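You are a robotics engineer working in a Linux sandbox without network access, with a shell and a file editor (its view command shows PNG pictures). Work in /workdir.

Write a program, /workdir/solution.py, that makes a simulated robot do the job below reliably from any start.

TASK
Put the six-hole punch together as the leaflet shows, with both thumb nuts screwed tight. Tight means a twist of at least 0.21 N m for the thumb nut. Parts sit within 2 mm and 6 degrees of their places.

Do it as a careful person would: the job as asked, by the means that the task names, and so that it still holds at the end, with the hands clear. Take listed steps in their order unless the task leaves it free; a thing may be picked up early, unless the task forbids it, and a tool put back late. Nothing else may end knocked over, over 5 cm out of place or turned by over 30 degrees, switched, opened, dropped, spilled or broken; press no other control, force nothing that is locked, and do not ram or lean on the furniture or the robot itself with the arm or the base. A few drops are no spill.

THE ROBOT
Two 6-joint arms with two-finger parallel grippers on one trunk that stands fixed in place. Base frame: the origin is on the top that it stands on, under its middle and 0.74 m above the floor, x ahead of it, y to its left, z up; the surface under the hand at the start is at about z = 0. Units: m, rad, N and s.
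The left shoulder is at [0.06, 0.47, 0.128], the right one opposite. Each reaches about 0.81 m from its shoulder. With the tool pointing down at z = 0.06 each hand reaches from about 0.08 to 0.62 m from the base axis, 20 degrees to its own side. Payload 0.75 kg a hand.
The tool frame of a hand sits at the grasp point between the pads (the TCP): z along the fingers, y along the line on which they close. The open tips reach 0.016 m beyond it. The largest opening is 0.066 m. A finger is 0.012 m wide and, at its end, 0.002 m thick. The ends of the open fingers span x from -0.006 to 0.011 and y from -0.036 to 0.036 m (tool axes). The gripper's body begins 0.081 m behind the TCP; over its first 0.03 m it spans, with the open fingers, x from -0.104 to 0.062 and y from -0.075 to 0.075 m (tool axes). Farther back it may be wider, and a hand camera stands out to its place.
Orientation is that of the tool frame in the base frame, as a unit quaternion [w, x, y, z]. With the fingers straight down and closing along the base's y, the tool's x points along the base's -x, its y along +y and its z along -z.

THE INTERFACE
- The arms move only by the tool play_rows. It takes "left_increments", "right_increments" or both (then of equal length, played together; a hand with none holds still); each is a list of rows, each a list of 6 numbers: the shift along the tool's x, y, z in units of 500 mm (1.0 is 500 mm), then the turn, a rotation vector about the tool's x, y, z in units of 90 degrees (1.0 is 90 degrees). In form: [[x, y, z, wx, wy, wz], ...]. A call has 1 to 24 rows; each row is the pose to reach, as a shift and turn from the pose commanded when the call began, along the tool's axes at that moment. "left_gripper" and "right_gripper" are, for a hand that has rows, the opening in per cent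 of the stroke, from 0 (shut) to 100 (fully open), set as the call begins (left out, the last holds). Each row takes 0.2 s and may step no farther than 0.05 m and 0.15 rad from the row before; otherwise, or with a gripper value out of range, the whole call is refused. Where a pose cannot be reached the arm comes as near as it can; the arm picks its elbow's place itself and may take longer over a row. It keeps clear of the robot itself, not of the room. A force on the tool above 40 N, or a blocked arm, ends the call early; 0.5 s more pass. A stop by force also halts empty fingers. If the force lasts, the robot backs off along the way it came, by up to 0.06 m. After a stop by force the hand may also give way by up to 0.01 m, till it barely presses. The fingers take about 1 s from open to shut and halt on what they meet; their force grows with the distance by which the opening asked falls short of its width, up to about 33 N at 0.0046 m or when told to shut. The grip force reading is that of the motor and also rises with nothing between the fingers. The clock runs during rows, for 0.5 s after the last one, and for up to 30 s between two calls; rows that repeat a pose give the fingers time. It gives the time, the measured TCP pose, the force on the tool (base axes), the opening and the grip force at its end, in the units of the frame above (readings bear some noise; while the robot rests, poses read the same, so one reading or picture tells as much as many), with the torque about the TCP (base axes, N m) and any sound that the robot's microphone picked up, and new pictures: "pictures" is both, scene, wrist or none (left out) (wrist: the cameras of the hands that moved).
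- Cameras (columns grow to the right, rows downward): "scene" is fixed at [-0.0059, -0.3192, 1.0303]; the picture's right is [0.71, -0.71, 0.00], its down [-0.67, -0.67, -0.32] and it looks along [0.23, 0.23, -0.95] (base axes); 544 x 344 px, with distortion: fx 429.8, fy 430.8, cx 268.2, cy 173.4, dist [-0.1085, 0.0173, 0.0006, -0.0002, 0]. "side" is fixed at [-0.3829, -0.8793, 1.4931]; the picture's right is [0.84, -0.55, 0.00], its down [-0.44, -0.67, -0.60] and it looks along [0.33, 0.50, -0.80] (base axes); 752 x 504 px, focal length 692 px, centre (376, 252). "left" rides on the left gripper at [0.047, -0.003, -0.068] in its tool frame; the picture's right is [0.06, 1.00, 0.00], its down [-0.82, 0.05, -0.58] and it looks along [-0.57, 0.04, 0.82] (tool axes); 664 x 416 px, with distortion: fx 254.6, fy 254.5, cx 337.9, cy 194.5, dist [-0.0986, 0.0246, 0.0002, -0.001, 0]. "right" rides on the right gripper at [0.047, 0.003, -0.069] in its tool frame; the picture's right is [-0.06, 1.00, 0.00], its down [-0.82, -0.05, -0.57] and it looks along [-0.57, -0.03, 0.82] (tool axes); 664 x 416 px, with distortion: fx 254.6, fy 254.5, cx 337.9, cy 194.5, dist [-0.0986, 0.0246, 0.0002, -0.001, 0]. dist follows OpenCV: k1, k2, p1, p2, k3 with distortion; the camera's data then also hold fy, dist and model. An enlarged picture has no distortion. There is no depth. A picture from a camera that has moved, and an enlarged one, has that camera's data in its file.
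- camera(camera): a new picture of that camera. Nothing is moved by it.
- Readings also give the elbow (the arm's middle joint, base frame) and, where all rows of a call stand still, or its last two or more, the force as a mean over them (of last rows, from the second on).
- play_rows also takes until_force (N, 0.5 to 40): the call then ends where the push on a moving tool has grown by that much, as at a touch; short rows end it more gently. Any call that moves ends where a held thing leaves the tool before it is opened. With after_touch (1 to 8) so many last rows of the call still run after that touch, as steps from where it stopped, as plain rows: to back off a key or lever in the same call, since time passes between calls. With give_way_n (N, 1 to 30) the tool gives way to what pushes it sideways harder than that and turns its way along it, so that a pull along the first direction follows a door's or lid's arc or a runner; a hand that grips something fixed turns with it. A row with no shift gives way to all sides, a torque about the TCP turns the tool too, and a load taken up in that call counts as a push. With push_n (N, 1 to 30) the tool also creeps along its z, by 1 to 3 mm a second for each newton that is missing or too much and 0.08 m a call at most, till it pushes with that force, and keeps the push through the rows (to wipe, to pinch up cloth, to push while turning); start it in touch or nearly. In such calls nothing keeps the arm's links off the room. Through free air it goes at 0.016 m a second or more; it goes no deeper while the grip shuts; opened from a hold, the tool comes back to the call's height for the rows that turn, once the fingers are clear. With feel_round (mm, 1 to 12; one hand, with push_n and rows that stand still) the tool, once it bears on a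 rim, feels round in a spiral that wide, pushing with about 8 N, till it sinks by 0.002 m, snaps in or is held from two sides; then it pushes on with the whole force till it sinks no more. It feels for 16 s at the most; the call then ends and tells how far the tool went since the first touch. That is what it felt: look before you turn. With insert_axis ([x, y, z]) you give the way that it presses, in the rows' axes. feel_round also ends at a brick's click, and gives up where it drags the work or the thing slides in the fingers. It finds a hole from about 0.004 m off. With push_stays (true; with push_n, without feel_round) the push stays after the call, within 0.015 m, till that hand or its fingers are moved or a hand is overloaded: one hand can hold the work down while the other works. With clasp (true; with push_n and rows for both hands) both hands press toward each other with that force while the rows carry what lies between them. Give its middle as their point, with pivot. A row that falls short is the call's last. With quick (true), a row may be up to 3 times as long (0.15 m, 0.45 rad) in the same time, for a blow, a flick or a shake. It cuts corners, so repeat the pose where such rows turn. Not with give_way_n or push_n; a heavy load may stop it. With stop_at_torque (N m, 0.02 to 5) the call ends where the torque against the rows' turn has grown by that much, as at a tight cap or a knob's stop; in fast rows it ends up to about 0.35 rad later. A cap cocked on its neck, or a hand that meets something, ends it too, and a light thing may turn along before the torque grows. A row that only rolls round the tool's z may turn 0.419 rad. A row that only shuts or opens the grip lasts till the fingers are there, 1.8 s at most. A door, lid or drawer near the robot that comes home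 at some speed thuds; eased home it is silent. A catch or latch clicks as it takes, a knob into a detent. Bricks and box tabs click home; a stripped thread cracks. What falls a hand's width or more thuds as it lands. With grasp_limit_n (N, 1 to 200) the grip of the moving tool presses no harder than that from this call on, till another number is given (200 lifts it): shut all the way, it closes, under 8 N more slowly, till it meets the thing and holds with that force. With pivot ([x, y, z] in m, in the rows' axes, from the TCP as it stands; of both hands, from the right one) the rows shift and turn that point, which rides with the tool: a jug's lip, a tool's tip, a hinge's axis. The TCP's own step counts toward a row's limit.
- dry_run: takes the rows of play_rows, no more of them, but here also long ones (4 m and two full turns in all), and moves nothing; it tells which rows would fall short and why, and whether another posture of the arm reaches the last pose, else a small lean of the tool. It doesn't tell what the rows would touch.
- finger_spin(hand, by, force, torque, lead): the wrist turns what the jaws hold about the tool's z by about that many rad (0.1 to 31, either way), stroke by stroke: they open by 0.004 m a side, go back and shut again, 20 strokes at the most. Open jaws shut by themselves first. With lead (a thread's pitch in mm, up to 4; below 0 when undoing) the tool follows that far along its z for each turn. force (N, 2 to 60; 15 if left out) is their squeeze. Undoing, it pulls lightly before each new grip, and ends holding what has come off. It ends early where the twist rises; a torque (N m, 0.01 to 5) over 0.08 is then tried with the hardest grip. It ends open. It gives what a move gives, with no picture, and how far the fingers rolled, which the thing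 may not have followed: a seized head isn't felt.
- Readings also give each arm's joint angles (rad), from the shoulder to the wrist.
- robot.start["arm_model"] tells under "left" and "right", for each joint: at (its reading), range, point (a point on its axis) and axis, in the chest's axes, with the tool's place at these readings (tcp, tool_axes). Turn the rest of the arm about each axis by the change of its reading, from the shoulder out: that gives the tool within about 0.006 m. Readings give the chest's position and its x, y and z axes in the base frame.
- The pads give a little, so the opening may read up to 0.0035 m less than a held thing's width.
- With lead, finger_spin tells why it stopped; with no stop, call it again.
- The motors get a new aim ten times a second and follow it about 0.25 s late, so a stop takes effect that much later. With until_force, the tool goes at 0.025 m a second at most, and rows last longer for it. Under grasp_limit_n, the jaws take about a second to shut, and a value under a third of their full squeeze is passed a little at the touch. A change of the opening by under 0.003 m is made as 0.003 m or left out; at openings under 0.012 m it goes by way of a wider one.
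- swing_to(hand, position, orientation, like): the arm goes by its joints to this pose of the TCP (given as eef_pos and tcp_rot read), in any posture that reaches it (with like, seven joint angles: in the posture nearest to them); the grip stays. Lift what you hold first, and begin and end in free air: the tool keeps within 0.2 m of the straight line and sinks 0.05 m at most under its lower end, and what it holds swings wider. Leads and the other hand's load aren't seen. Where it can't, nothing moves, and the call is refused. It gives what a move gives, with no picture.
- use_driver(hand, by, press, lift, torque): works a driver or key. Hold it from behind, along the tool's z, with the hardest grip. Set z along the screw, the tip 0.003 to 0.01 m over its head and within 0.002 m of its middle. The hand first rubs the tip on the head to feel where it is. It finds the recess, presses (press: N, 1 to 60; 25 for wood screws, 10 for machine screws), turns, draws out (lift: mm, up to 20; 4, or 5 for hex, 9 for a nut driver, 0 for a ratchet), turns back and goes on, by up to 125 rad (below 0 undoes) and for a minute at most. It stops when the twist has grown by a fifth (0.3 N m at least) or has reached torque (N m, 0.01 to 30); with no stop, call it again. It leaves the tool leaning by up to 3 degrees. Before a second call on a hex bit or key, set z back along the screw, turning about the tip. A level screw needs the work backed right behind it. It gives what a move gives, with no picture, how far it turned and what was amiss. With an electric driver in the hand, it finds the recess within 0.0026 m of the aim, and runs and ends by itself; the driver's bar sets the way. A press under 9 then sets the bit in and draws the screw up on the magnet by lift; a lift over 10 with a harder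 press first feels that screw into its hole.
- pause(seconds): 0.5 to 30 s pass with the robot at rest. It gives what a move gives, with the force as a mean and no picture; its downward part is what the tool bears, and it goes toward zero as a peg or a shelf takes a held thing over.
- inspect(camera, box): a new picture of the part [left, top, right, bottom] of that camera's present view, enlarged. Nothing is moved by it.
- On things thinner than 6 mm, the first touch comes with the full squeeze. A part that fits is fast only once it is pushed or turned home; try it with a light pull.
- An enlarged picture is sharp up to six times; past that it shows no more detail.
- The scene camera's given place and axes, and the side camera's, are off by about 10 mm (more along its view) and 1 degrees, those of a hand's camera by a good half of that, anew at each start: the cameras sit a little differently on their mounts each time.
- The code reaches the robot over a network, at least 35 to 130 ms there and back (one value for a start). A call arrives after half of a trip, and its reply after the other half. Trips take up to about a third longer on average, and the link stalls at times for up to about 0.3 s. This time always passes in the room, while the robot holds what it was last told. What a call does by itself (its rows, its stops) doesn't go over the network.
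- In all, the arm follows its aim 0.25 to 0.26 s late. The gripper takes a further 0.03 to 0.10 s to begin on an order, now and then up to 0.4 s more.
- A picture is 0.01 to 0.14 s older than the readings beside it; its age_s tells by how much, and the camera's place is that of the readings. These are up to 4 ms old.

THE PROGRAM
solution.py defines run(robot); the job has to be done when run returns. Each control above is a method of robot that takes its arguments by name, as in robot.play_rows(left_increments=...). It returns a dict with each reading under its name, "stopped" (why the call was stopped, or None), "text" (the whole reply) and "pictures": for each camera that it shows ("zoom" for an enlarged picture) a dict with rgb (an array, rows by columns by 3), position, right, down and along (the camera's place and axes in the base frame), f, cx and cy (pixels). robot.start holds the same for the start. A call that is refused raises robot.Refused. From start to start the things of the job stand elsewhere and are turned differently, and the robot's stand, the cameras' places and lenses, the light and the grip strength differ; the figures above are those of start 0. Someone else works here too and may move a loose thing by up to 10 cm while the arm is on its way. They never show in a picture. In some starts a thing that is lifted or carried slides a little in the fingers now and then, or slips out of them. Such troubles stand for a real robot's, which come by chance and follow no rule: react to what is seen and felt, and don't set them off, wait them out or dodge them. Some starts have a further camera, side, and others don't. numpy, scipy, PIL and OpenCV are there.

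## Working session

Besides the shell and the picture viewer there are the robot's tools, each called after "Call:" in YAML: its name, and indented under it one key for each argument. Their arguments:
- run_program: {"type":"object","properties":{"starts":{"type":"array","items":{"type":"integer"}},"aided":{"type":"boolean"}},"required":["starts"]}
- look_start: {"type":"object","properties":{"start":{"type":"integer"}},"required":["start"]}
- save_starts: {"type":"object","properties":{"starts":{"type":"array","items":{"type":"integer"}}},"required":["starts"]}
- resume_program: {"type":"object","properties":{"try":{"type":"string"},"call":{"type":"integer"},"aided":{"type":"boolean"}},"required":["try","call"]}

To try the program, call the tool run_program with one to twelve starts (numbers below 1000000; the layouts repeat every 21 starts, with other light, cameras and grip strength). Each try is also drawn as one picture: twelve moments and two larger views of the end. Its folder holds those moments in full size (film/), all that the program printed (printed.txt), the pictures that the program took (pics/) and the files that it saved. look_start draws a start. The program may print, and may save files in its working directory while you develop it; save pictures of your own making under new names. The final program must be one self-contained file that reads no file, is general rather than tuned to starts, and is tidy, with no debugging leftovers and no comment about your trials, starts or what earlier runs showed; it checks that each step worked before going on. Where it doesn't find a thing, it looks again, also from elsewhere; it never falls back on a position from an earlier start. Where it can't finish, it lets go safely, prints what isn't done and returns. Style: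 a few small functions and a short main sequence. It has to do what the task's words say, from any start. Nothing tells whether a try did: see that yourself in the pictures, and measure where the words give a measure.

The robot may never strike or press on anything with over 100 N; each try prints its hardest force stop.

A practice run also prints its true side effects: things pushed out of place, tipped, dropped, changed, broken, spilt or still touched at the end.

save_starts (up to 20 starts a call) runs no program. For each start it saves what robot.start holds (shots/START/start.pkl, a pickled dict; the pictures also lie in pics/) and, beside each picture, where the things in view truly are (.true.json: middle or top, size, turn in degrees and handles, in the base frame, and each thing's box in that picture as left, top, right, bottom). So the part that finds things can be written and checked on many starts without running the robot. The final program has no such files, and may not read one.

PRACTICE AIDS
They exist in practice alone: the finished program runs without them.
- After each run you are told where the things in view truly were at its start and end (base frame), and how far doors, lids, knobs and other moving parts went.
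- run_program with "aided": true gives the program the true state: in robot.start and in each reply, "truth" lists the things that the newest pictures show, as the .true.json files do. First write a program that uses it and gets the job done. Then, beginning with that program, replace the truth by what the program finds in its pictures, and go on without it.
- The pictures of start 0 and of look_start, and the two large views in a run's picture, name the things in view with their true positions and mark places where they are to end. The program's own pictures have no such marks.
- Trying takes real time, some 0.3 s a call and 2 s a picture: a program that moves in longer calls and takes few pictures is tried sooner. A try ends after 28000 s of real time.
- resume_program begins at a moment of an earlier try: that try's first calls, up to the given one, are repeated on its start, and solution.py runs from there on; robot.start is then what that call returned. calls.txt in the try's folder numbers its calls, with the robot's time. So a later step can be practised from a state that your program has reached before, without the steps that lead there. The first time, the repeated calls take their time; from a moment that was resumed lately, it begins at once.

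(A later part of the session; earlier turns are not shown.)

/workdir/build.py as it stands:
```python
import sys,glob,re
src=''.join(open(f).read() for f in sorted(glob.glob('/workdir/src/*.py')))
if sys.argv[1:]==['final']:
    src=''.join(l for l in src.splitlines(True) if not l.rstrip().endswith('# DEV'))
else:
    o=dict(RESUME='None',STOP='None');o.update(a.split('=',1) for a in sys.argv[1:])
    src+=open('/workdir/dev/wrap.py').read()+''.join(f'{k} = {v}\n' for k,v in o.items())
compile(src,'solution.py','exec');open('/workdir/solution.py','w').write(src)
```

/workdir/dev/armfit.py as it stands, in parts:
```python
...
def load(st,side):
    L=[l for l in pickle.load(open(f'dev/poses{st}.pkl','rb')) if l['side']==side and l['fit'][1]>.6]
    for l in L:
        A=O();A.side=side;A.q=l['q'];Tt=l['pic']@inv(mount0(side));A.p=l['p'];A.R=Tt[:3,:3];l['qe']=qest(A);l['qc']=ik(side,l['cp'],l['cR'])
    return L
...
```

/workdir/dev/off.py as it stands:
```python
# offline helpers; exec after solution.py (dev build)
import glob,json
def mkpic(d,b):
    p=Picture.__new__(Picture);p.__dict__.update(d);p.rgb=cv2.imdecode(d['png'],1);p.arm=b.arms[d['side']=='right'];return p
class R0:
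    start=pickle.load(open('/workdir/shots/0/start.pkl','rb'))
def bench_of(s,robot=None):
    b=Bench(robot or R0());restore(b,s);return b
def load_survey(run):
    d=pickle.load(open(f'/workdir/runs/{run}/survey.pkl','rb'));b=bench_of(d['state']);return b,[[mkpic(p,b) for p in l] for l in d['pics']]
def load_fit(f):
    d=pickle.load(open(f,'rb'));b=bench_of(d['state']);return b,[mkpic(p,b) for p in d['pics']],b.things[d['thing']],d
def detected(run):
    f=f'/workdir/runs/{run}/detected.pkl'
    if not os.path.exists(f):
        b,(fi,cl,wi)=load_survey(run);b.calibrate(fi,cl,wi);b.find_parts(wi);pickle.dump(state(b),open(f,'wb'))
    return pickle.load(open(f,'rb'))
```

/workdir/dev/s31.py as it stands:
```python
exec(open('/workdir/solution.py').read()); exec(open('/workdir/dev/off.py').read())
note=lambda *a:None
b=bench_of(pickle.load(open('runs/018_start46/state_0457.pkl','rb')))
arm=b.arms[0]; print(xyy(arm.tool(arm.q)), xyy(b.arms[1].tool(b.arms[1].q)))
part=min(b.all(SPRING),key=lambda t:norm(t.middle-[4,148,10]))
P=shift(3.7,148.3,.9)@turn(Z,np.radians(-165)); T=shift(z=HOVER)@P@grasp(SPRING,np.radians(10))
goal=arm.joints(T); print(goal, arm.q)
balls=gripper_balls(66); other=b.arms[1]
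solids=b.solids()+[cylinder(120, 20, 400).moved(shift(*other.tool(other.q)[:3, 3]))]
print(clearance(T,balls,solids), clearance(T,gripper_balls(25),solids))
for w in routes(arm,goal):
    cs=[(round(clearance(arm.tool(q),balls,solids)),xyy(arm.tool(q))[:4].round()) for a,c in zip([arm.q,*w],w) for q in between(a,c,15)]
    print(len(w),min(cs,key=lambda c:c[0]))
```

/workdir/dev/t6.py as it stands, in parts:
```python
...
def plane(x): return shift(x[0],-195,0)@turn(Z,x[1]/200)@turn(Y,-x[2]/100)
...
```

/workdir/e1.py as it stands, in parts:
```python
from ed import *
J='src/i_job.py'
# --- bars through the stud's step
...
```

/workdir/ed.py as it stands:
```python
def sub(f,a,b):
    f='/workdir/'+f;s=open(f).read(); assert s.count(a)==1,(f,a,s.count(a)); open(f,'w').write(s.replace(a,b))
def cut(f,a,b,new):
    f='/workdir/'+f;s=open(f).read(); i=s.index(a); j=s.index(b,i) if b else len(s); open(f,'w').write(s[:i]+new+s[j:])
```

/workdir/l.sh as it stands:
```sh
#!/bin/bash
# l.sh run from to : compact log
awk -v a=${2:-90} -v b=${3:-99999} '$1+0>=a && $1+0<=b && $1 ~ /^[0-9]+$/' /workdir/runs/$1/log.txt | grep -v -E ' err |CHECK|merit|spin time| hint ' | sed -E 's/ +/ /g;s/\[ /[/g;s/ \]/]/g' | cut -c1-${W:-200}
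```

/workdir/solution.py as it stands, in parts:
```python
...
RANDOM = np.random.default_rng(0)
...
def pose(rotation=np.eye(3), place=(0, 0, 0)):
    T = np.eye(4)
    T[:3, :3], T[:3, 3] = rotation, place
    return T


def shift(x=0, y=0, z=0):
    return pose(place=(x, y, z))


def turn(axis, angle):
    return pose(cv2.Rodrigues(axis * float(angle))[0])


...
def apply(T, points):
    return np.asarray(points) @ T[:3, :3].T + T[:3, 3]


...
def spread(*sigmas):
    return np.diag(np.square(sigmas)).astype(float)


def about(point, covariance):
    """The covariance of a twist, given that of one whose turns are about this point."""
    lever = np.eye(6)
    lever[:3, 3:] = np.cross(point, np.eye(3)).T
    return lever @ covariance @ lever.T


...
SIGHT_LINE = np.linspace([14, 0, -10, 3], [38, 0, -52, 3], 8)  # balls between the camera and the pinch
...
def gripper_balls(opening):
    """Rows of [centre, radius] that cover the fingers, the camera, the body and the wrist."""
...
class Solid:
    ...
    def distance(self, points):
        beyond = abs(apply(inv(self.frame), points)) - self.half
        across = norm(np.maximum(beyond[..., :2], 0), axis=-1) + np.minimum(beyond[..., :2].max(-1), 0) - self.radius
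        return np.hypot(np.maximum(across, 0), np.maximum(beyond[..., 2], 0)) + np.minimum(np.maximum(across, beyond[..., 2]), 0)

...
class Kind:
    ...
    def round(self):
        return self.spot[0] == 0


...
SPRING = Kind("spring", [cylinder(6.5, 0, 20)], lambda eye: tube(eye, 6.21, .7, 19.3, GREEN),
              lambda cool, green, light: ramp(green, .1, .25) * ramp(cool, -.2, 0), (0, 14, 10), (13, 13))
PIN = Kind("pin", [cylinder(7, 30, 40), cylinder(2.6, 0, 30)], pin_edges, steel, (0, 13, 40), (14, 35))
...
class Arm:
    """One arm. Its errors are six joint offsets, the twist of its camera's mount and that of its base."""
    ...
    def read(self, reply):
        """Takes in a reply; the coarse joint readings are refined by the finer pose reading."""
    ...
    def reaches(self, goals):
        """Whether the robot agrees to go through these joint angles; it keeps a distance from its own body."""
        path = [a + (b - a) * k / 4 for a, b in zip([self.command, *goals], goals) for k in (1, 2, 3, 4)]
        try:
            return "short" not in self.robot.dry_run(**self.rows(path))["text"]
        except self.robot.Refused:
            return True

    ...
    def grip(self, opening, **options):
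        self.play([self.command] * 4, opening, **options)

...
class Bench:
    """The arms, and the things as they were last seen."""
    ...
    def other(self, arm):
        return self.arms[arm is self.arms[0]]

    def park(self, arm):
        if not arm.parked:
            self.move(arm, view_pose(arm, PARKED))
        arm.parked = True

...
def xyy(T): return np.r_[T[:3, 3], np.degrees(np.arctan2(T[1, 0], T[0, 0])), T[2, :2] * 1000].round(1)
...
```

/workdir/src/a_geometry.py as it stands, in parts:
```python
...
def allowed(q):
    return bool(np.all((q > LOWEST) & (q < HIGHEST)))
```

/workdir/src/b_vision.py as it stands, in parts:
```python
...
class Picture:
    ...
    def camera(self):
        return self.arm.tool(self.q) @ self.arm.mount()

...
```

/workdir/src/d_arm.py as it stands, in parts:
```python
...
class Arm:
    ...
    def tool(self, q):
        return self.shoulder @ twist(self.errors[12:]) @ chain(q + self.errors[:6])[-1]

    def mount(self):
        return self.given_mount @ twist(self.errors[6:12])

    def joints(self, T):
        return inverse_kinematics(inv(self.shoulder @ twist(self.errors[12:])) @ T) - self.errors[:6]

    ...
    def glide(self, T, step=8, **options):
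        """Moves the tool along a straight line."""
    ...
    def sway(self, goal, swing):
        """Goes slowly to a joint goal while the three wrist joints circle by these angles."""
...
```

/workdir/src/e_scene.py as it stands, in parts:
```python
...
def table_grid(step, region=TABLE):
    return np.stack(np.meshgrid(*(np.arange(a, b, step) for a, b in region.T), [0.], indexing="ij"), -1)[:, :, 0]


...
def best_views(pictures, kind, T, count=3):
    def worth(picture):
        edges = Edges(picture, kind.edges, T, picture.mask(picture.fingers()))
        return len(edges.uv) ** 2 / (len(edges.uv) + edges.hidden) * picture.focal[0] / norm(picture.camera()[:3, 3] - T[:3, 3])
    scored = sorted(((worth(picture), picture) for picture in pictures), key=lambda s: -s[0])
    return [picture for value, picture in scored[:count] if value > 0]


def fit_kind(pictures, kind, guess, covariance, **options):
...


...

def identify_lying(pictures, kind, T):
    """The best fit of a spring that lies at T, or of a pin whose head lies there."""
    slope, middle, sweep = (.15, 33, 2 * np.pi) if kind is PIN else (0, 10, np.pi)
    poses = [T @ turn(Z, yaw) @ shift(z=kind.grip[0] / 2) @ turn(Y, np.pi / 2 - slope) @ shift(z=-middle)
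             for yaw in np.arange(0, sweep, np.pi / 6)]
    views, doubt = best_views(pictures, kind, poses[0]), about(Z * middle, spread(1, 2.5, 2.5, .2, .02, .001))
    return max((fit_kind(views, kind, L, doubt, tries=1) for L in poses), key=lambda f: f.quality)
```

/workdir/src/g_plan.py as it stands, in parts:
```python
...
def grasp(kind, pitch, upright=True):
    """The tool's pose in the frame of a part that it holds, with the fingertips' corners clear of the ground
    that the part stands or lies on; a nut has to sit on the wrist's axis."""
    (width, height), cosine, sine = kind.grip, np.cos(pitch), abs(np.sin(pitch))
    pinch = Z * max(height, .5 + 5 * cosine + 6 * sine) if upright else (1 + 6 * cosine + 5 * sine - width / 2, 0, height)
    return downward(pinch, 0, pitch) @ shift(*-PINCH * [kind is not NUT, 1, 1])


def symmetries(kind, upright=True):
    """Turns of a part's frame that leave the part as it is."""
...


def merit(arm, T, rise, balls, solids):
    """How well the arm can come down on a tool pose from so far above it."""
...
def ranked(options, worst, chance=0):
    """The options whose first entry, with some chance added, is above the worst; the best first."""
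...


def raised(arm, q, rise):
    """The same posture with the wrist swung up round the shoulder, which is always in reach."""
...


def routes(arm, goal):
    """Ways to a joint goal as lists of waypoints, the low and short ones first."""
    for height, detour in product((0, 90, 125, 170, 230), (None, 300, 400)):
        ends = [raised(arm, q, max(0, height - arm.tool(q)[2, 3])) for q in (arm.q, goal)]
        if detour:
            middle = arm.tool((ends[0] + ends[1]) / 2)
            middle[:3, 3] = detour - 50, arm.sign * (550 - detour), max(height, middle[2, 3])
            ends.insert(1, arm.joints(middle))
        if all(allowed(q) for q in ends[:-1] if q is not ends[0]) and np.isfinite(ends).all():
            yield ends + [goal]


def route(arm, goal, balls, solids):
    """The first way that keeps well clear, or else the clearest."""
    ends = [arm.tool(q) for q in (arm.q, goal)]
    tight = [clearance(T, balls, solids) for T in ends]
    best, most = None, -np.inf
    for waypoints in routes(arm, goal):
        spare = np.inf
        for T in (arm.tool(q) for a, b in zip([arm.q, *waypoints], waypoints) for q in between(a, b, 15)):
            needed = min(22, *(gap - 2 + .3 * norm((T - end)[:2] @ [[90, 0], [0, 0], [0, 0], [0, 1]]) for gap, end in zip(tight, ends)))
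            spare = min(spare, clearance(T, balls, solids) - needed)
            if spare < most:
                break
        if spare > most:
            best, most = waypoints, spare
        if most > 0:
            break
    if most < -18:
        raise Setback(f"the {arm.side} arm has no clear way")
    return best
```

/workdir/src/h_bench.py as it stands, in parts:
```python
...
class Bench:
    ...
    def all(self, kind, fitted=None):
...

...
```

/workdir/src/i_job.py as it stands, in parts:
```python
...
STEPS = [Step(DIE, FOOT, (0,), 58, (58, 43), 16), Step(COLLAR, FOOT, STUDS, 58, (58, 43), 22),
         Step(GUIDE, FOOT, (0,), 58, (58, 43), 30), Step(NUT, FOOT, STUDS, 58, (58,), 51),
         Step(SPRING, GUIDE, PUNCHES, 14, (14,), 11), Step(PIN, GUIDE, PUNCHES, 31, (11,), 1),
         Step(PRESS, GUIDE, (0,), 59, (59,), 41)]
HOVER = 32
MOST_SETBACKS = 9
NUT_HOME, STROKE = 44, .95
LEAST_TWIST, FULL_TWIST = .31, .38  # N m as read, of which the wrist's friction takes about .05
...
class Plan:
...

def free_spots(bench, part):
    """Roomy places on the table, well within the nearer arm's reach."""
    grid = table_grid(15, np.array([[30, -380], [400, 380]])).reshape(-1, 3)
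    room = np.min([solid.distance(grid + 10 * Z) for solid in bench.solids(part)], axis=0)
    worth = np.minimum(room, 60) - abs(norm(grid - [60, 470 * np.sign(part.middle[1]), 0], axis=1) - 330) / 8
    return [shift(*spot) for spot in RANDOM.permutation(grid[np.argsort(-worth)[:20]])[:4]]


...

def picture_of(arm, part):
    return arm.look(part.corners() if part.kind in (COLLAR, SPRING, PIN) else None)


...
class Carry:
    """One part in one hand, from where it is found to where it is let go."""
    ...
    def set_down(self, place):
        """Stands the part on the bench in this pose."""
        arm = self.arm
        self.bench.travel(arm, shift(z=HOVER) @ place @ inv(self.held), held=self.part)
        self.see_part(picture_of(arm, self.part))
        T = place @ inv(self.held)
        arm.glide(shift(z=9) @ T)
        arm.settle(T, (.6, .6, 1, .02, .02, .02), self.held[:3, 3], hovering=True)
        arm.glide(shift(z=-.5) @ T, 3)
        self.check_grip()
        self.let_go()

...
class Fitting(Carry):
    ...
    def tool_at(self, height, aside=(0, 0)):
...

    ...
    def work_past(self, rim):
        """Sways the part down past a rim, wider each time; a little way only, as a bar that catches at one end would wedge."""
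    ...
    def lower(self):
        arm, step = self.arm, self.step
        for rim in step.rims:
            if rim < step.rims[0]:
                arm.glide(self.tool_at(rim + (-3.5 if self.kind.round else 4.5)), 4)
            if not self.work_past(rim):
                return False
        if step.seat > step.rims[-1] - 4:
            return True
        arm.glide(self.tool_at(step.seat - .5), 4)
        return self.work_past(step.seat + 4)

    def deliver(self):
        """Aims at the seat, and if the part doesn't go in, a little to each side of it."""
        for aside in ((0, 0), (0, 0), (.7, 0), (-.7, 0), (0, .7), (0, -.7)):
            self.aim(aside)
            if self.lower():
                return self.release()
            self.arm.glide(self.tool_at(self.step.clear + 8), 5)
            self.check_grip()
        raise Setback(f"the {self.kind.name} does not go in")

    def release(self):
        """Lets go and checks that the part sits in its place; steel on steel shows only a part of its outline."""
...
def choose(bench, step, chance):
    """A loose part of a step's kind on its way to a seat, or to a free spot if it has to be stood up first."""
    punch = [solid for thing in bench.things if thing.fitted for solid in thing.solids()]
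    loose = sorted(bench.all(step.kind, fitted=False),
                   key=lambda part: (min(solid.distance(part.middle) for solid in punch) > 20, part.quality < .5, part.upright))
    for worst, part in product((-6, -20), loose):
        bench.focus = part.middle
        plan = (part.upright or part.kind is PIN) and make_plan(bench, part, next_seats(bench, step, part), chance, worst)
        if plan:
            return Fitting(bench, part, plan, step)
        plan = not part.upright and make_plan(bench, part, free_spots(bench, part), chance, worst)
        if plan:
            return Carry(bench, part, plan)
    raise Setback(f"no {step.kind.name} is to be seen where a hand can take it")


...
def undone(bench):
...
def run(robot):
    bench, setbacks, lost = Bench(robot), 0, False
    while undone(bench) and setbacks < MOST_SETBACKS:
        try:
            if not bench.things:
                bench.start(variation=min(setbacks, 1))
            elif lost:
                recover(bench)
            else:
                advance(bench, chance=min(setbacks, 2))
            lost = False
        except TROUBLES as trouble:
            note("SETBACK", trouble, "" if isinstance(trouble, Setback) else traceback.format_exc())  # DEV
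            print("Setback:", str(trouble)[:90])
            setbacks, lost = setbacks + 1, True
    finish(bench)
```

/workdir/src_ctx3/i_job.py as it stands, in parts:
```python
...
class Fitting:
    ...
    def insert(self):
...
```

```bash
cd /workdir; export OMP_NUM_THREADS=1; cp -r src src_ctx8a; cat > /tmp/e.py <<'EOF'
from ed import *
cut('src/g_plan.py', 'def routes(arm, goal):', 'def route(arm, goal', '''def routes(arm, goal):
    """Ways to a joint goal as lists of waypoints, the low and short ones first; at a detour the hand has turned by some share."""
    for height, (detour, share) in product((0, 90, 125, 170, 230), ((None, 0), (300, .5), (400, .5), (280, 0), (280, 1))):
        ends = [raised(arm, q, max(0, height - arm.tool(q)[2, 3])) for q in (arm.q, goal)]
        if detour:
            middle = arm.tool(ends[0] + share * (ends[1] - ends[0]))
            middle[:3, 3] = detour - 50, arm.sign * (550 - detour), max(height, middle[2, 3])
            ends.insert(1, arm.joints(middle))
        if all(allowed(q) for q in ends[:-1] if q is not ends[0]) and np.isfinite(ends).all():
            yield ends + [goal]


''')
EOF
cat ed.py; PYTHONPATH=. python3 /tmp/e.py; python3 build.py; python3 dev/s31.py; sed -n 20,111p src/a_geometry.py
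```

```text
def sub(f,a,b):
    f='/workdir/'+f;s=open(f).read(); assert s.count(a)==1,(f,a,s.count(a)); open(f,'w').write(s.replace(a,b))
def cut(f,a,b,new):
    f='/workdir/'+f;s=open(f).read(); i=s.index(a); j=s.index(b,i) if b else len(s); open(f,'w').write(s[:i]+new+s[j:])
[ 317.8  290.   157.2 -165.3  359.3   -4.3] [ 300.8 -379.2  247.9 -150.     7.4   -1.4]
[-1.86  0.12  2.03  0.21  1.07  0.98] [-0.47  0.06  1.79 -0.2   1.56 -0.65]
31.423132556177258 20.276674616276928
3 (-7, array([ 49., 144.,  67.,  39.]))
4 (-4, array([116., 162.,  74.,  52.]))
4 (-28, array([ 58., 119.,  66.,  33.]))
4 (1, array([ 45., 152.,  69.,  41.]))
4 (-4, array([152., 194.,  59.,  15.]))
3 (-6, array([ 49., 145.,  96.,  39.]))
4 (-2, array([116., 162., 101.,  52.]))
4 (-27, array([ 57., 119.,  97.,  33.]))
4 (1, array([ 41., 152.,  97.,  39.]))
4 (-3, array([130., 181.,  93.,  15.]))
3 (-5, array([ 50., 145., 127.,  39.]))
4 (2, array([ 59., 150., 127.,  33.]))
4 (-27, array([ 59., 119., 130.,  33.]))
4 (2, array([ 41., 153., 127.,  39.]))
4 (23, array([130., 181., 128.,  15.]))
3 (-5, array([ 50., 145., 168.,  39.]))
4 (3, array([ 61., 150., 170.,  34.]))
4 (-27, array([ 59., 119., 174.,  33.]))
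4 (2, array([ 42., 153., 168.,  39.]))
4 (31, array([ -0., 147.,  56.,  15.]))
3 (-5, array([ 50., 145., 228.,  39.]))
4 (3, array([ 61., 150., 230.,  34.]))
4 (-27, array([ 58., 119., 234.,  33.]))
4 (2, array([ 46., 153., 228.,  42.]))
4 (31, array([ -0., 147.,  56.,  15.]))

def pose(rotation=np.eye(3), place=(0, 0, 0)):
    T = np.eye(4)
    T[:3, :3], T[:3, 3] = rotation, place
    return T


def shift(x=0, y=0, z=0):
    return pose(place=(x, y, z))


def turn(axis, angle):
    return pose(cv2.Rodrigues(axis * float(angle))[0])


def twist(v):
    return pose(cv2.Rodrigues(np.array(v[3:], float))[0], v[:3])


def untwist(T):
    return np.r_[T[:3, 3], Rotation.from_matrix(T[:3, :3]).as_rotvec()]


def apply(T, points):
    return np.asarray(points) @ T[:3, :3].T + T[:3, 3]


def unit(v):
    return v / (norm(v, axis=-1, keepdims=True) + 1e-12)


def spread(*sigmas):
    return np.diag(np.square(sigmas)).astype(float)


def about(point, covariance):
    """The covariance of a twist, given that of one whose turns are about this point."""
    lever = np.eye(6)
    lever[:3, 3:] = np.cross(point, np.eye(3)).T
    return lever @ covariance @ lever.T


def downward(place, yaw, pitch=0, roll=0):
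    """A tool pose with the fingers down; at yaw 0 the camera is on the robot's side of them."""
    return shift(*place) @ turn(Z, yaw) @ turn(Y, np.pi + pitch) @ turn(X, roll)


# ---------------------------------------------------------------- kinematics of one arm, from its shoulder

UPPER_ARM, FOREARM, HAND = np.array([59.55, 0, 300]), 300, 199.8
JOINT_AXES = (Z, Y, Y, Z, Y, Z)
LINKS = (0 * Z, UPPER_ARM, FOREARM * Z, 0 * Z, 0 * Z, HAND * Z)
LOWEST = np.array([-2.95, -1.7, .42, -2.9, .2, -2.95])
HIGHEST = np.array([2.95, 1.15, 2.95, 2.9, 2.1, 2.95])


def chain(q):
    """The frames at the shoulder and at the end of each link."""
    frames = [np.eye(4)]
    for axis, angle, link in zip(JOINT_AXES, q, LINKS):
        rotation = cv2.Rodrigues(axis * angle)[0]
        frames.append(frames[-1] @ pose(rotation, rotation @ link))
    return frames


def jacobian(q):
    frames = chain(q)
    axes = np.array([f[:3, :3] @ axis for f, axis in zip(frames, JOINT_AXES)])
    levers = [frames[-1][:3, 3] - f[:3, 3] for f in frames[:6]]
    return np.vstack([np.cross(axes, levers).T, axes.T])


def inverse_kinematics(T):
    """Joint angles for a tool pose; not finite where it is out of reach."""
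    wrist = T[:3, 3] - HAND * T[:3, 2]
    upper, crank = norm(UPPER_ARM), np.arctan2(UPPER_ARM[0], UPPER_ARM[2])
    cosine = (wrist @ wrist - upper ** 2 - FOREARM ** 2) / (2 * upper * FOREARM)
    if abs(cosine) > 1:
        return np.full(6, np.nan)
    bend = np.arccos(cosine)
    waist = np.arctan2(wrist[1], wrist[0])
    shoulder = (np.arctan2(norm(wrist[:2]), wrist[2]) - crank
                - np.arctan2(FOREARM * np.sin(bend), upper + FOREARM * cosine))
    M = (turn(Z, waist) @ turn(Y, shoulder + bend + crank)).T @ T
    return np.array([waist, shoulder, bend + crank, np.arctan2(M[1, 2], M[0, 2]),
                     np.arccos(np.clip(M[2, 2], -1, 1)), np.arctan2(M[2, 1], -M[2, 0])])


def allowed(q):
    return bool(np.all((q > LOWEST) & (q < HIGHEST)))
```

```bash
cd /workdir; grep -h -B1 -E "PLAN.*pitch (45|50|55|60)" runs/01[1-8]*/log.txt | grep -E "merit|PLAN" | awk '/merit/{m=$3} /PLAN/{print m,$3,$4,$0}' | sed -E 's/ +/ /g' | cut -d' ' -f1-3,8-20 | head -30; grep -h -B1 PLAN runs/018*/log.txt | grep merit | awk '{print int($3/2-.5)*2}' | sort -n | uniq -c | tr '\n' ';'
```

```text
-2.2 spring left pick [ 156.7 67.2 51. -111.5] pitch 55 seat [ 63.5 135. ]
-1.53 spring left pick [157.8 66.1 50.4 -96.2] pitch 55 seat [ 63.5 135. ] open
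-2.29 spring left pick [162.5 84.9 50.5 106.5] pitch 50 seat [ 63.5 135. ] open
-1.9 spring left pick [164.8 84.7 50.6 81.7] pitch 55 seat [ 63.5 135. ] open
-1.92 spring left pick [165.5 83.6 50.7 97.1] pitch 50 seat [ 63.5 135. ] open
-4.85 spring left pick [165.4 57.8 49.5 -71.8] pitch 55 seat [ 63.5 135. ] open
-2.85 spring left pick [162.9 57.9 49.9 -94.5] pitch 60 seat [ 63.5 120. ] open
-12.35 spring left pick [ 145.7 -36.7 49.8 -150.5] pitch 55 seat [ 63.5 135. ]
-13.05 spring left pick [146.1 -36.3 50.4 29. ] pitch 45 seat [ 63.5 135. ]
-3.43 spring left pick [ 167.9 44.8 50.7 -101.5] pitch 55 seat [ 44.5 135. ]
-2.61 spring left pick [131.4 219.2 11.2 0.1] pitch 45 seat [-63.5 -45. ] open 25
-5.79 spring left pick [ 132.1 218.1 12. -177.4] pitch 45 seat [-63.5 -45. ] open
-5.41 spring right pick [ 122.9 -51.6 50.8 -140. ] pitch 60 seat [-44.5 -60. ]
-2.89 spring left pick [131.1 216.8 12. -7.5] pitch 50 seat [-25.5 -45. ] open 25
0.15 spring left pick [217.3 111.5 50. -73.9] pitch 55 seat [-63.5 -45. ] open 25
-2.78 spring left pick [ 205.6 8.6 51.3 -110. ] pitch 55 seat [-63.5 -45. ]
-5.51 spring right pick [ 215. 22.6 49.7 -103.8] pitch 55 seat [ 63.5 -120. ]
-2.67 spring right pick [ 214.3 20.9 51.1 -101.7] pitch 55 seat [ 63.5 -120. ]
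-3.68 spring right pick [ 213.4 16.9 50.1 -118.1] pitch 55 seat [ 63.5 -120. ]
-4.68 spring right pick [212.1 16.8 50. 92.2] pitch 55 seat [ 63.5 -120. ] open
-7.09 spring left pick [162.4 62.3 49.9 -59.5] pitch 45 to [360. 340. 0. -15.] open
-2.74 pin right pick [ 293.2 -366.5 4. -180. ] pitch 50 to [ 181. -108.
-6.41 spring left pick [132.1 218.2 9.5 162.7] pitch 45 to [345. 340. 0. -15.] open
0.01 spring left pick [169.8 100.3 50.7 -15.4] pitch 45 to [360. 355. 0. 0.] open
-0.39 spring left pick [132.1 219.9 11.8 179.9] pitch 45 to [315. 280. 0. -30.] open
-17.04 spring right pick [200.9 -66.3 54.1 -88.5] pitch 45 to [ 105. -170. 0. -165.]
-1.0 spring left pick [114.9 173.6 5.3 69.8] pitch 45 to [360. 340. 0. -15.] open
-14.42 spring right pick [201.1 -7.2 50.1 153.9] pitch 45 to [ 360. -380. 0. -105.]
1.25 pin right pick [ 304.6 -187.2 3.8 -148.3] pitch 45 to [209. -17. 31. 135.]
-1.04 spring left pick [131.8 219.3 10.8 -8.3] pitch 45 to [345. 340. 0. -15.] open
      4 -4;     10 -2;     82 0;     74 2;     47 4;     15 6;
```

```bash
cd /workdir; export OMP_NUM_THREADS=1; cat > /tmp/e.py <<'EOF'
from ed import *
sub('src/g_plan.py', "kind.grip, np.cos(pitch), abs(np.sin(pitch))", "kind.grip, abs(np.cos(pitch)), abs(np.sin(pitch))")
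cut('src/e_scene.py', 'def identify_lying(', None, '''def laid_down(kind, T):
    """The pose of a spring that lies at T along its x, or of a pin whose head lies there."""
    slope, middle = (.15, 33) if kind is PIN else (0, 10)
    return T @ shift(z=kind.grip[0] / 2) @ turn(Y, np.pi / 2 - slope) @ shift(z=-middle)


def identify_lying(pictures, kind, T):
    """The best fit of a spring that lies at T, or of a pin whose head lies there."""
    middle, sweep = (33, 2 * np.pi) if kind is PIN else (10, np.pi)
    poses = [laid_down(kind, T @ turn(Z, yaw)) for yaw in np.arange(0, sweep, np.pi / 6)]
    views, doubt = best_views(pictures, kind, poses[0]), about(Z * middle, spread(1, 2.5, 2.5, .2, .02, .001))
    return max((fit_kind(views, kind, L, doubt, tries=1) for L in poses), key=lambda f: f.quality)


''')
cut('src/i_job.py', 'def free_spots(', 'def picture_of(', '''def free_spots(bench, part, lying):
    """Poses at roomy places on the table, well within the nearer arm's reach; a lying part has its top toward that arm."""
    grid, shoulder = table_grid(15, np.array([[30, -380], [400, 380]])).reshape(-1, 3), np.array([60, 470 * np.sign(part.middle[1]), 0])
    room = np.min([solid.distance(grid + 10 * Z) for solid in bench.solids(part)], axis=0)
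    worth = np.minimum(room, 60) - abs(norm(grid - shoulder, axis=1) - 330) / 8
    spots = RANDOM.permutation(grid[np.argsort(-worth)[:20]])[:4]
    if lying:
        return [laid_down(part.kind, shift(*spot) @ turn(Z, np.arctan2(*(shoulder - spot)[1::-1]))) for spot in spots]
    return [shift(*spot) for spot in spots]


def make_plan(bench, part, targets, chance, worst):
    """The arm, grasp and target that leave the most room, here and there; with chance, one of the good ones."""
    kind, solids, width = part.kind, bench.solids(part), part.kind.grip[0]
    standing = all(T[2, 2] > .7 for T in targets)
    pitches = range(-30, 31, 10) if part.upright else (45, 50, 55, 60) if standing else (70, 80, 90, 100)
    ways = [(width + 12, 0, 0), (width + 7, 0, 1)] + [(width + 23, aside, 5) for aside in (-8, 8) if not kind.round]
    balls = {opening: gripper_balls(opening) for opening in (width + 4, *(way[0] for way in ways))}
    body, plans = balls[width + 4][balls[width + 4][:, 2] < -30], []
    placing = np.vstack([balls[width + 4], *[SIGHT_LINE] * (kind in (SPRING, PIN))])
    for arm, pitch in product(bench.arms, np.radians(pitches)):
        G, lean = grasp(kind, pitch, part.upright), max(2 * pitch, -8 * pitch)
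        lean += 2 * (kind is PIN and .3 < pitch < .8)  # its head would hide its shank from the camera
        if any(np.min(solid.distance(apply(G, body[:, :3])) - body[:, 3]) < 7 for solid in kind.solids):
            continue
        picks = ranked(((merit(arm, part.pose @ S @ shift(y=aside) @ G, HOVER, balls[opening], solids) - cost, part.pose @ S, opening, aside)
                        for S in symmetries(kind, part.upright) for opening, aside, cost in ways), worst - 10, chance)
        places = ranked(((merit(arm, T @ S @ G, 45, placing, solids), T @ S)
                         for T in targets for S in symmetries(kind, standing) if picks), worst - 10, chance)
        plans += [(here + there - lean, Plan(arm, *pick, G, target))
                  for (here, *pick), (there, target) in product(picks[:12:3 if kind.round else 1], places[:4:3])]
    for total, plan in ranked(plans, worst):
        arm = plan.arm
        bench.park(bench.other(arm))
        ends = [arm.joints(T @ plan.grasp) for T in (plan.pick @ shift(y=plan.aside), plan.target)]
        note("merit", total)  # DEV
        if arm.reaches([q for end in ends for q in (raised(arm, end, 130), end, raised(arm, end, 130))][:5]):
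            return plan
    return None


''')
sub('src/i_job.py', '''"""A loose part of a step's kind on its way to a seat, or to a free spot if it has to be stood up first."""''',
 '''"""A loose part of a step's kind on its way to a seat; one that lies may first be stood up, or laid where that can be done."""''')
sub('src/i_job.py', '''        plan = not part.upright and make_plan(bench, part, free_spots(bench, part), chance, worst)
        if plan:
            return Carry(bench, part, plan)
''', '''        for lying in () if part.upright else (False, True):
            plan = make_plan(bench, part, free_spots(bench, part, lying), chance, worst)
            if plan:
                return Carry(bench, part, plan)
''')
sub('src/i_job.py', '"""Stands the part on the bench in this pose."""', '"""Puts the part on the bench in this pose."""')
EOF
PYTHONPATH=. python3 /tmp/e.py; python3 build.py; cat > dev/s32.py <<'EOF'
exec(open('/workdir/solution.py').read()); exec(open('/workdir/dev/off.py').read())
note=lambda *a:print(*a) if a[0]!='merit' else print('merit %.1f'%a[1],end=' ')
Arm.reaches=lambda *a:True
Bench.park=lambda *a:None
for f in ('runs/018_start46/state_0779.pkl','runs/018_start46/state_0897.pkl','runs/018_start57/state_0918.pkl','runs/018_start57/state_0459.pkl'):
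    if not os.path.exists(f): f=sorted(glob.glob(os.path.dirname(f)+'/state_04*'))[-1]
    b=bench_of(pickle.load(open(f,'rb'))); print(f)
    for k in range(2):
        c=choose(b,STEPS[4],0); print(type(c).__name__, xyy(c.plan.target), xyy(c.plan.target@c.plan.grasp), xyy(c.plan.pick@c.plan.grasp))
        c.part.pose=c.plan.target
EOF
python3 dev/s32.py
```

```text
runs/018_start46/state_0779.pkl
PLAN spring None
merit -0.4 PLAN spring left pick [184.4 301.6  12.6  87. ] pitch 80 to [  29.  135.    6. -159.] open 25 0 0s 0
Carry [  29.1  135.     6.5 -158.7 1000.     0. ] [  30.3  147.9   18.1   84.7 -173.6    0. ] [ 186.2  314.4   24.2   82.1 -176.8    0.3]
PLAN spring None
merit 2.8 PLAN spring left pick [  29.1  135.     6.5 -158.7] pitch 80 to [384. 352.   6. -84.] open 25 0 0s 0
Carry [ 384.4  351.6    6.5  -83.5 1000.     0. ] [ 372.2  356.    18.1  159.9 -173.6    0. ] [  30.3  147.9   18.1   84.7 -173.6    0. ]
runs/018_start46/state_0897.pkl
PLAN spring None
merit -0.1 PLAN spring left pick [ 182.5  301.9   12.  -112.3] pitch 80 to [384. 352.   6. -84.] open 25 0 0s 0
Carry [ 384.4  351.6    6.5  -83.5 1000.     0. ] [ 372.2  356.    18.1  159.9 -173.6    0. ] [ 184.4  314.7   23.8   81.4 -167.7    1.5]
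PLAN spring None
merit 2.7 PLAN spring left pick [384.4 351.6   6.5 -83.5] pitch 80 to [ 261.  182.    6. -119.] open 25 0 0s 0
Carry [ 260.7  181.8    6.5 -118.6 1000.     0. ] [ 253.3  192.4   18.1  124.9 -173.6    0. ] [ 372.2  356.    18.1  159.9 -173.6    0. ]
runs/018_start57/state_0918.pkl
PLAN spring None
merit 3.5 PLAN spring left pick [175.7 285.5   6.8  93.7] pitch 80 to [ 230.  181.    6. -123.] open 25 0 0s 0
Carry [ 230.1  181.4    6.5 -122.9 1000.     0. ] [ 223.5  192.5   18.1  120.5 -173.6    0. ] [ 173.5  298.5   18.2   99.5 -187.    -1.4]
PLAN spring None
merit 2.9 PLAN spring left pick [ 230.1  181.4    6.5 -122.9] pitch 80 to [ 230.  181.    6. -123.] open 25 0 0s 0
Carry [ 230.1  181.4    6.5 -122.9 1000.     0. ] [ 223.5  192.5   18.1  120.5 -173.6    0. ] [ 223.5  192.5   18.1  120.5 -173.6    0. ]
runs/018_start57/state_0462.pkl
PLAN spring None
merit 3.1 PLAN spring left pick [175.1 285.3   5.4  93.6] pitch 80 to [354. 320.   6. -90.] open 25 0 0s 0
Carry [ 353.9  320.5    6.5  -90.4 1000.     0. ] [ 342.4  326.3   18.1  153.  -173.6    0. ] [ 173.4  298.3   16.9   97.2 -190.3   -1.1]
PLAN spring None
merit 3.0 PLAN spring left pick [353.9 320.5   6.5 -90.4] pitch 80 to [354. 320.   6. -90.] open 25 0 0s 0
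Carry [ 353.9  320.5    6.5  -90.4 1000.     0. ] [ 342.4  326.3   18.1  153.  -173.6    0. ] [ 342.4  326.3   18.1  153.  -173.6    0. ]
```

```bash
cd /workdir; export OMP_NUM_THREADS=1; cat > dev/s33.py <<'EOF'
exec(open('/workdir/solution.py').read()); exec(open('/workdir/dev/off.py').read())
b=bench_of(pickle.load(open('runs/018_start46/state_0779.pkl','rb')));arm=b.arms[0]
sh=np.array([60,470,0])
for kind in (SPRING,PIN):
  print(kind.name,'yaw from toward shoulder:',list(range(0,360,30)))
  for d in (250,290,330,370,410,450,490):
    spot=sh+d*np.array([.7,-.714,0]);row=[]
    for y in range(0,360,30):
        T=laid_down(kind,shift(*spot)@turn(Z,np.arctan2(*(sh-spot)[1::-1])+np.radians(y)))
        row.append(max(merit(arm,T@S@grasp(kind,p,False),HOVER,gripper_balls(25),[]) for S in symmetries(PIN,False) for p in np.radians([45,50,55,60])))
    up=max(merit(arm,shift(*spot)@S@grasp(kind,p,False),45,gripper_balls(25),[]) for S in symmetries(kind) for p in np.radians([45]))
    print(d,np.round(row,1),round(up,1))
EOF
python3 dev/s33.py
```

```text
spring yaw from toward shoulder: [0, 30, 60, 90, 120, 150, 180, 210, 240, 270, 300, 330]
250 [-inf  2.5  2.6  2.6  2.1  1.7 -inf  1.6  2.   2.5  2.7  2.5] 3.2
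290 [-inf  2.1  2.4  2.4  2.   1.5 -inf  1.4  1.9  2.4  2.4  2.1] 3.0
330 [-inf  1.9  2.1  2.2  1.8  1.2 -inf  1.1  1.7  2.2  2.1  1.9] 2.7
370 [-inf  1.7  1.9  1.9  1.6  1.  -inf  0.9  1.5  1.9  1.9  1.7] 2.4
410 [-inf  1.5  1.6  1.7  1.5  0.8 -inf  0.7  1.4  1.7  1.7  1.6] 2.1
450 [ 1.3  1.4  1.4  1.4  1.3  0.6 -inf  0.5  1.2  1.4  1.4  1.4] 1.7
490 [ 1.2  1.3  1.2  1.2  1.2 -0.3 -inf -0.4  1.1  1.2  1.2  1.3] 1.3
pin yaw from toward shoulder: [0, 30, 60, 90, 120, 150, 180, 210, 240, 270, 300, 330]
250 [ 2.8  2.8  2.8  2.8  2.4  1.8 -inf  1.7  2.3  2.8  2.8  2.8] 3.2
290 [ 2.5  2.5  2.5  2.5  2.2  1.6 -inf  1.5  2.1  2.5  2.6  2.6] 3.0
330 [ 2.3  2.3  2.3  2.2  2.   1.3 -inf  1.2  1.9  2.3  2.3  2.4] 2.7
370 [ 2.2  2.2  2.   2.   1.8  1.1 -inf  1.   1.7  2.   2.1  2.2] 2.4
410 [ 2.   1.9  1.8  1.7  1.7  0.9 -inf  0.8  1.6  1.8  1.8  2. ] 2.0
450 [ 2.   1.7  1.5  1.5  1.5  0.7 -inf  0.6  1.4  1.5  1.6  1.7] 1.7
490 [ 1.7  1.4  1.3  1.2  1.2  0.5 -inf  0.4  1.2  1.3  1.3  1.5] 1.3
```

```bash
cd /workdir; export OMP_NUM_THREADS=1; cat > /tmp/e.py <<'EOF'
from ed import *
sub('src/i_job.py', "a lying part has its top toward that arm.", "a lying part is best taken across the arm's plane.")
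sub('src/i_job.py', "shift(*spot) @ turn(Z, np.arctan2(*(shoulder - spot)[1::-1]))) for spot in spots]",
 "shift(*spot) @ turn(Z, np.arctan2(*(shoulder - spot)[1::-1]) + yaw))\n                for spot, yaw in zip(spots, (1.3, -1.3, 1.3, -1.3))]")
EOF
PYTHONPATH=. python3 /tmp/e.py; python3 build.py; python3 dev/s32.py | grep -v Carry
```

```text
runs/018_start46/state_0779.pkl
PLAN spring None
merit -0.7 PLAN spring left pick [184.4 301.6  12.6  87. ] pitch 80 to [ 39. 142.   6. -84.] open 25 0 0s 0
merit 2.9 PLAN spring left pick [ 39.3 141.5   6.5 -84.2] pitch 45 to [390. 355.   0. -15.] open 25 0 1s 0
runs/018_start46/state_0897.pkl
PLAN spring None
merit -0.5 PLAN spring left pick [ 182.5  301.9   12.  -112.3] pitch 80 to [264. 193.   6. -44.] open 25 0 0s 0
merit 2.6 PLAN spring left pick [245.6 186.7   6.5 -44.1] pitch 45 to [390. 355.   0. -15.] open 25 0 1s 0
runs/018_start57/state_0918.pkl
PLAN spring None
merit 3.1 PLAN spring left pick [175.7 285.5   6.8  93.7] pitch 80 to [249. 197.   6. 168.] open 25 0 0s 0
merit 3.0 PLAN spring left pick [248.8 197.1   6.5 168.4] pitch 45 to [285. 235.   0. -45.] open 25 0 0s 0
runs/018_start57/state_0462.pkl
PLAN spring None
merit 2.7 PLAN spring left pick [175.1 285.3   5.4  93.6] pitch 80 to [366. 363.   6. -10.] open 25 0 0s 0
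merit 2.9 PLAN spring left pick [354.1 347.    6.5  -9.9] pitch 45 to [360. 340.   0. -15.] open 25 0 0s 0
```

```bash
cd /workdir; export OMP_NUM_THREADS=1; cat > /tmp/e.py <<'EOF'
from ed import *
sub('src/i_job.py', '''        if step.seat > step.rims[-1] - 4:
            return True
        arm.glide(self.tool_at(step.seat - .5), 4)
        return self.work_past(step.seat + 4)
''', '''        if self.kind is SPRING:  # it may sit higher in the fingers than it seems, and still be on the rim
            arm.sway(arm.joints(self.tool_at(step.seat - 1.5)), np.array([.009, .009, 0]))
            return True
        arm.glide(self.tool_at(step.seat - .5), 4)
        return self.work_past(step.seat + 4)

    def learn_distance(self):
        """A spring that seems to stop short of the guide bar's face sits that much farther from the camera."""
        above = (inv(self.frame) @ self.part.pose)[2, 3] - self.step.clear
        eye = (inv(self.held) @ self.arm.mount())[:3, 3]
        self.held = self.held @ shift(*-eye / eye[2] * np.clip(above, 0, 2))
''')
sub('src/i_job.py', '''                return self.release()
''', '''                return self.release()
            if self.kind is SPRING:
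                self.learn_distance()
''')
sub('src/i_job.py', "MOST_SETBACKS = 9\n", "MOST_SETBACKS, MOST_TURNS = 9, 130\n")
sub('src/i_job.py', '''    while undone(bench) and setbacks < MOST_SETBACKS:
        try:
''', '''    for _ in range(MOST_TURNS):
        if not undone(bench) or setbacks == MOST_SETBACKS:
            break
        try:
''')
EOF
PYTHONPATH=. python3 /tmp/e.py; python3 build.py; W=150 ./l.sh 018_start55 999 1028; tail -32 dev/wrap.py | tail -12
```

```text
 999 PLAN pin right pick [392.2 -115.5 2. 120.] pitch 10 to [170. -2. 31. 74.] open 26 0 13s 2
1001 fit pin q 0.57 [-0.02 -0.17 -0.49 3.02 0.03 -0.]
1003 settle 0 [0.3 0.43 -0.56] [3. -3. -0.]
1004 grip 0 12.5 32.8
1008 fit pin q 0.67 [0.14 0.1 0.28 1.41 -2.27 -0.]
1008 fit guide bar q 0.9 [-0.03 0.07 0.41 3. -0.06 2.64]
1008 spring share 0.6
1018 settle 8 [-0.05 -0.26 0.14] [-13. 0. 1.]
1020 fit pin q 0.72 [-0.05 0.03 0.04 0.11 1.03 -0.]
1020 at [-0.5 0.1 7.3 0.1 -18.9 -3.1] [-0.9, -2.5, -3.1]
1022 fit pin q 0.72 [-0.02 -0.01 -0.02 -0.08 0.89 -0.]
1022 at [0.3 0.2 1.5 0. -1. 3.7] [0.5, 0.5, 1.0]
1023 grip 19 18.6 0.1
1025 fit pin q 0.48 [0.28 -4.88 -0.87 -126.36 17.76 0.03]
1026 grip 19 18.6 0.1
1027 SETBACK the pin has not stayed in its place 
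    s = pickle.load(open('/workdir/states/' + min(os.listdir('/workdir/states'), key=lambda f: norm(num(f) - num(key(r.start)))), 'rb')); restore(b, s); CALLS[0] = s['call']
@wrap(Arm, '__init__')
def _(old, a, robot, side):
    if robot.start['time'] and side not in robot.start.get('pictures', {}):
        robot.start.setdefault('pictures', {})[side] = pickle.load(open('/workdir/shots/0/start.pkl', 'rb'))['pictures'][side]
    old(a, robot, side)
@wrap(G, 'run')
def _(old, robot):
    try: old(Spy(robot))
    except SystemExit: pass
    except Exception: note(traceback.format_exc()); print(traceback.format_exc()[-300:])
    note('END')
```

```bash
cd /workdir; export OMP_NUM_THREADS=1; (timeout 400 python3 dev/fake.py 009_start16 | tail -3 &  timeout 400 python3 dev/fake.py 009_start3 | tail -3; wait)
```

```text
The punch is put together.
time 1350 calls 763 cpu 76
-1.1 3.01 2.89 -3.03 5.81 5.38 2.62 4.37 4.75 2.8 0.23 -0.83 4.29 3.16 3.27 3.29 2.19 1.79 2.4 3.04
The punch is put together.
time 1294 calls 727 cpu 84
-4.34 0.62 2.86 4.02 5.66 5.22 3.13 4.93 3.84 0.03 0.99 0.23 -1.84 2.48 3.2 2.53 3.07 2.6 3.33
```

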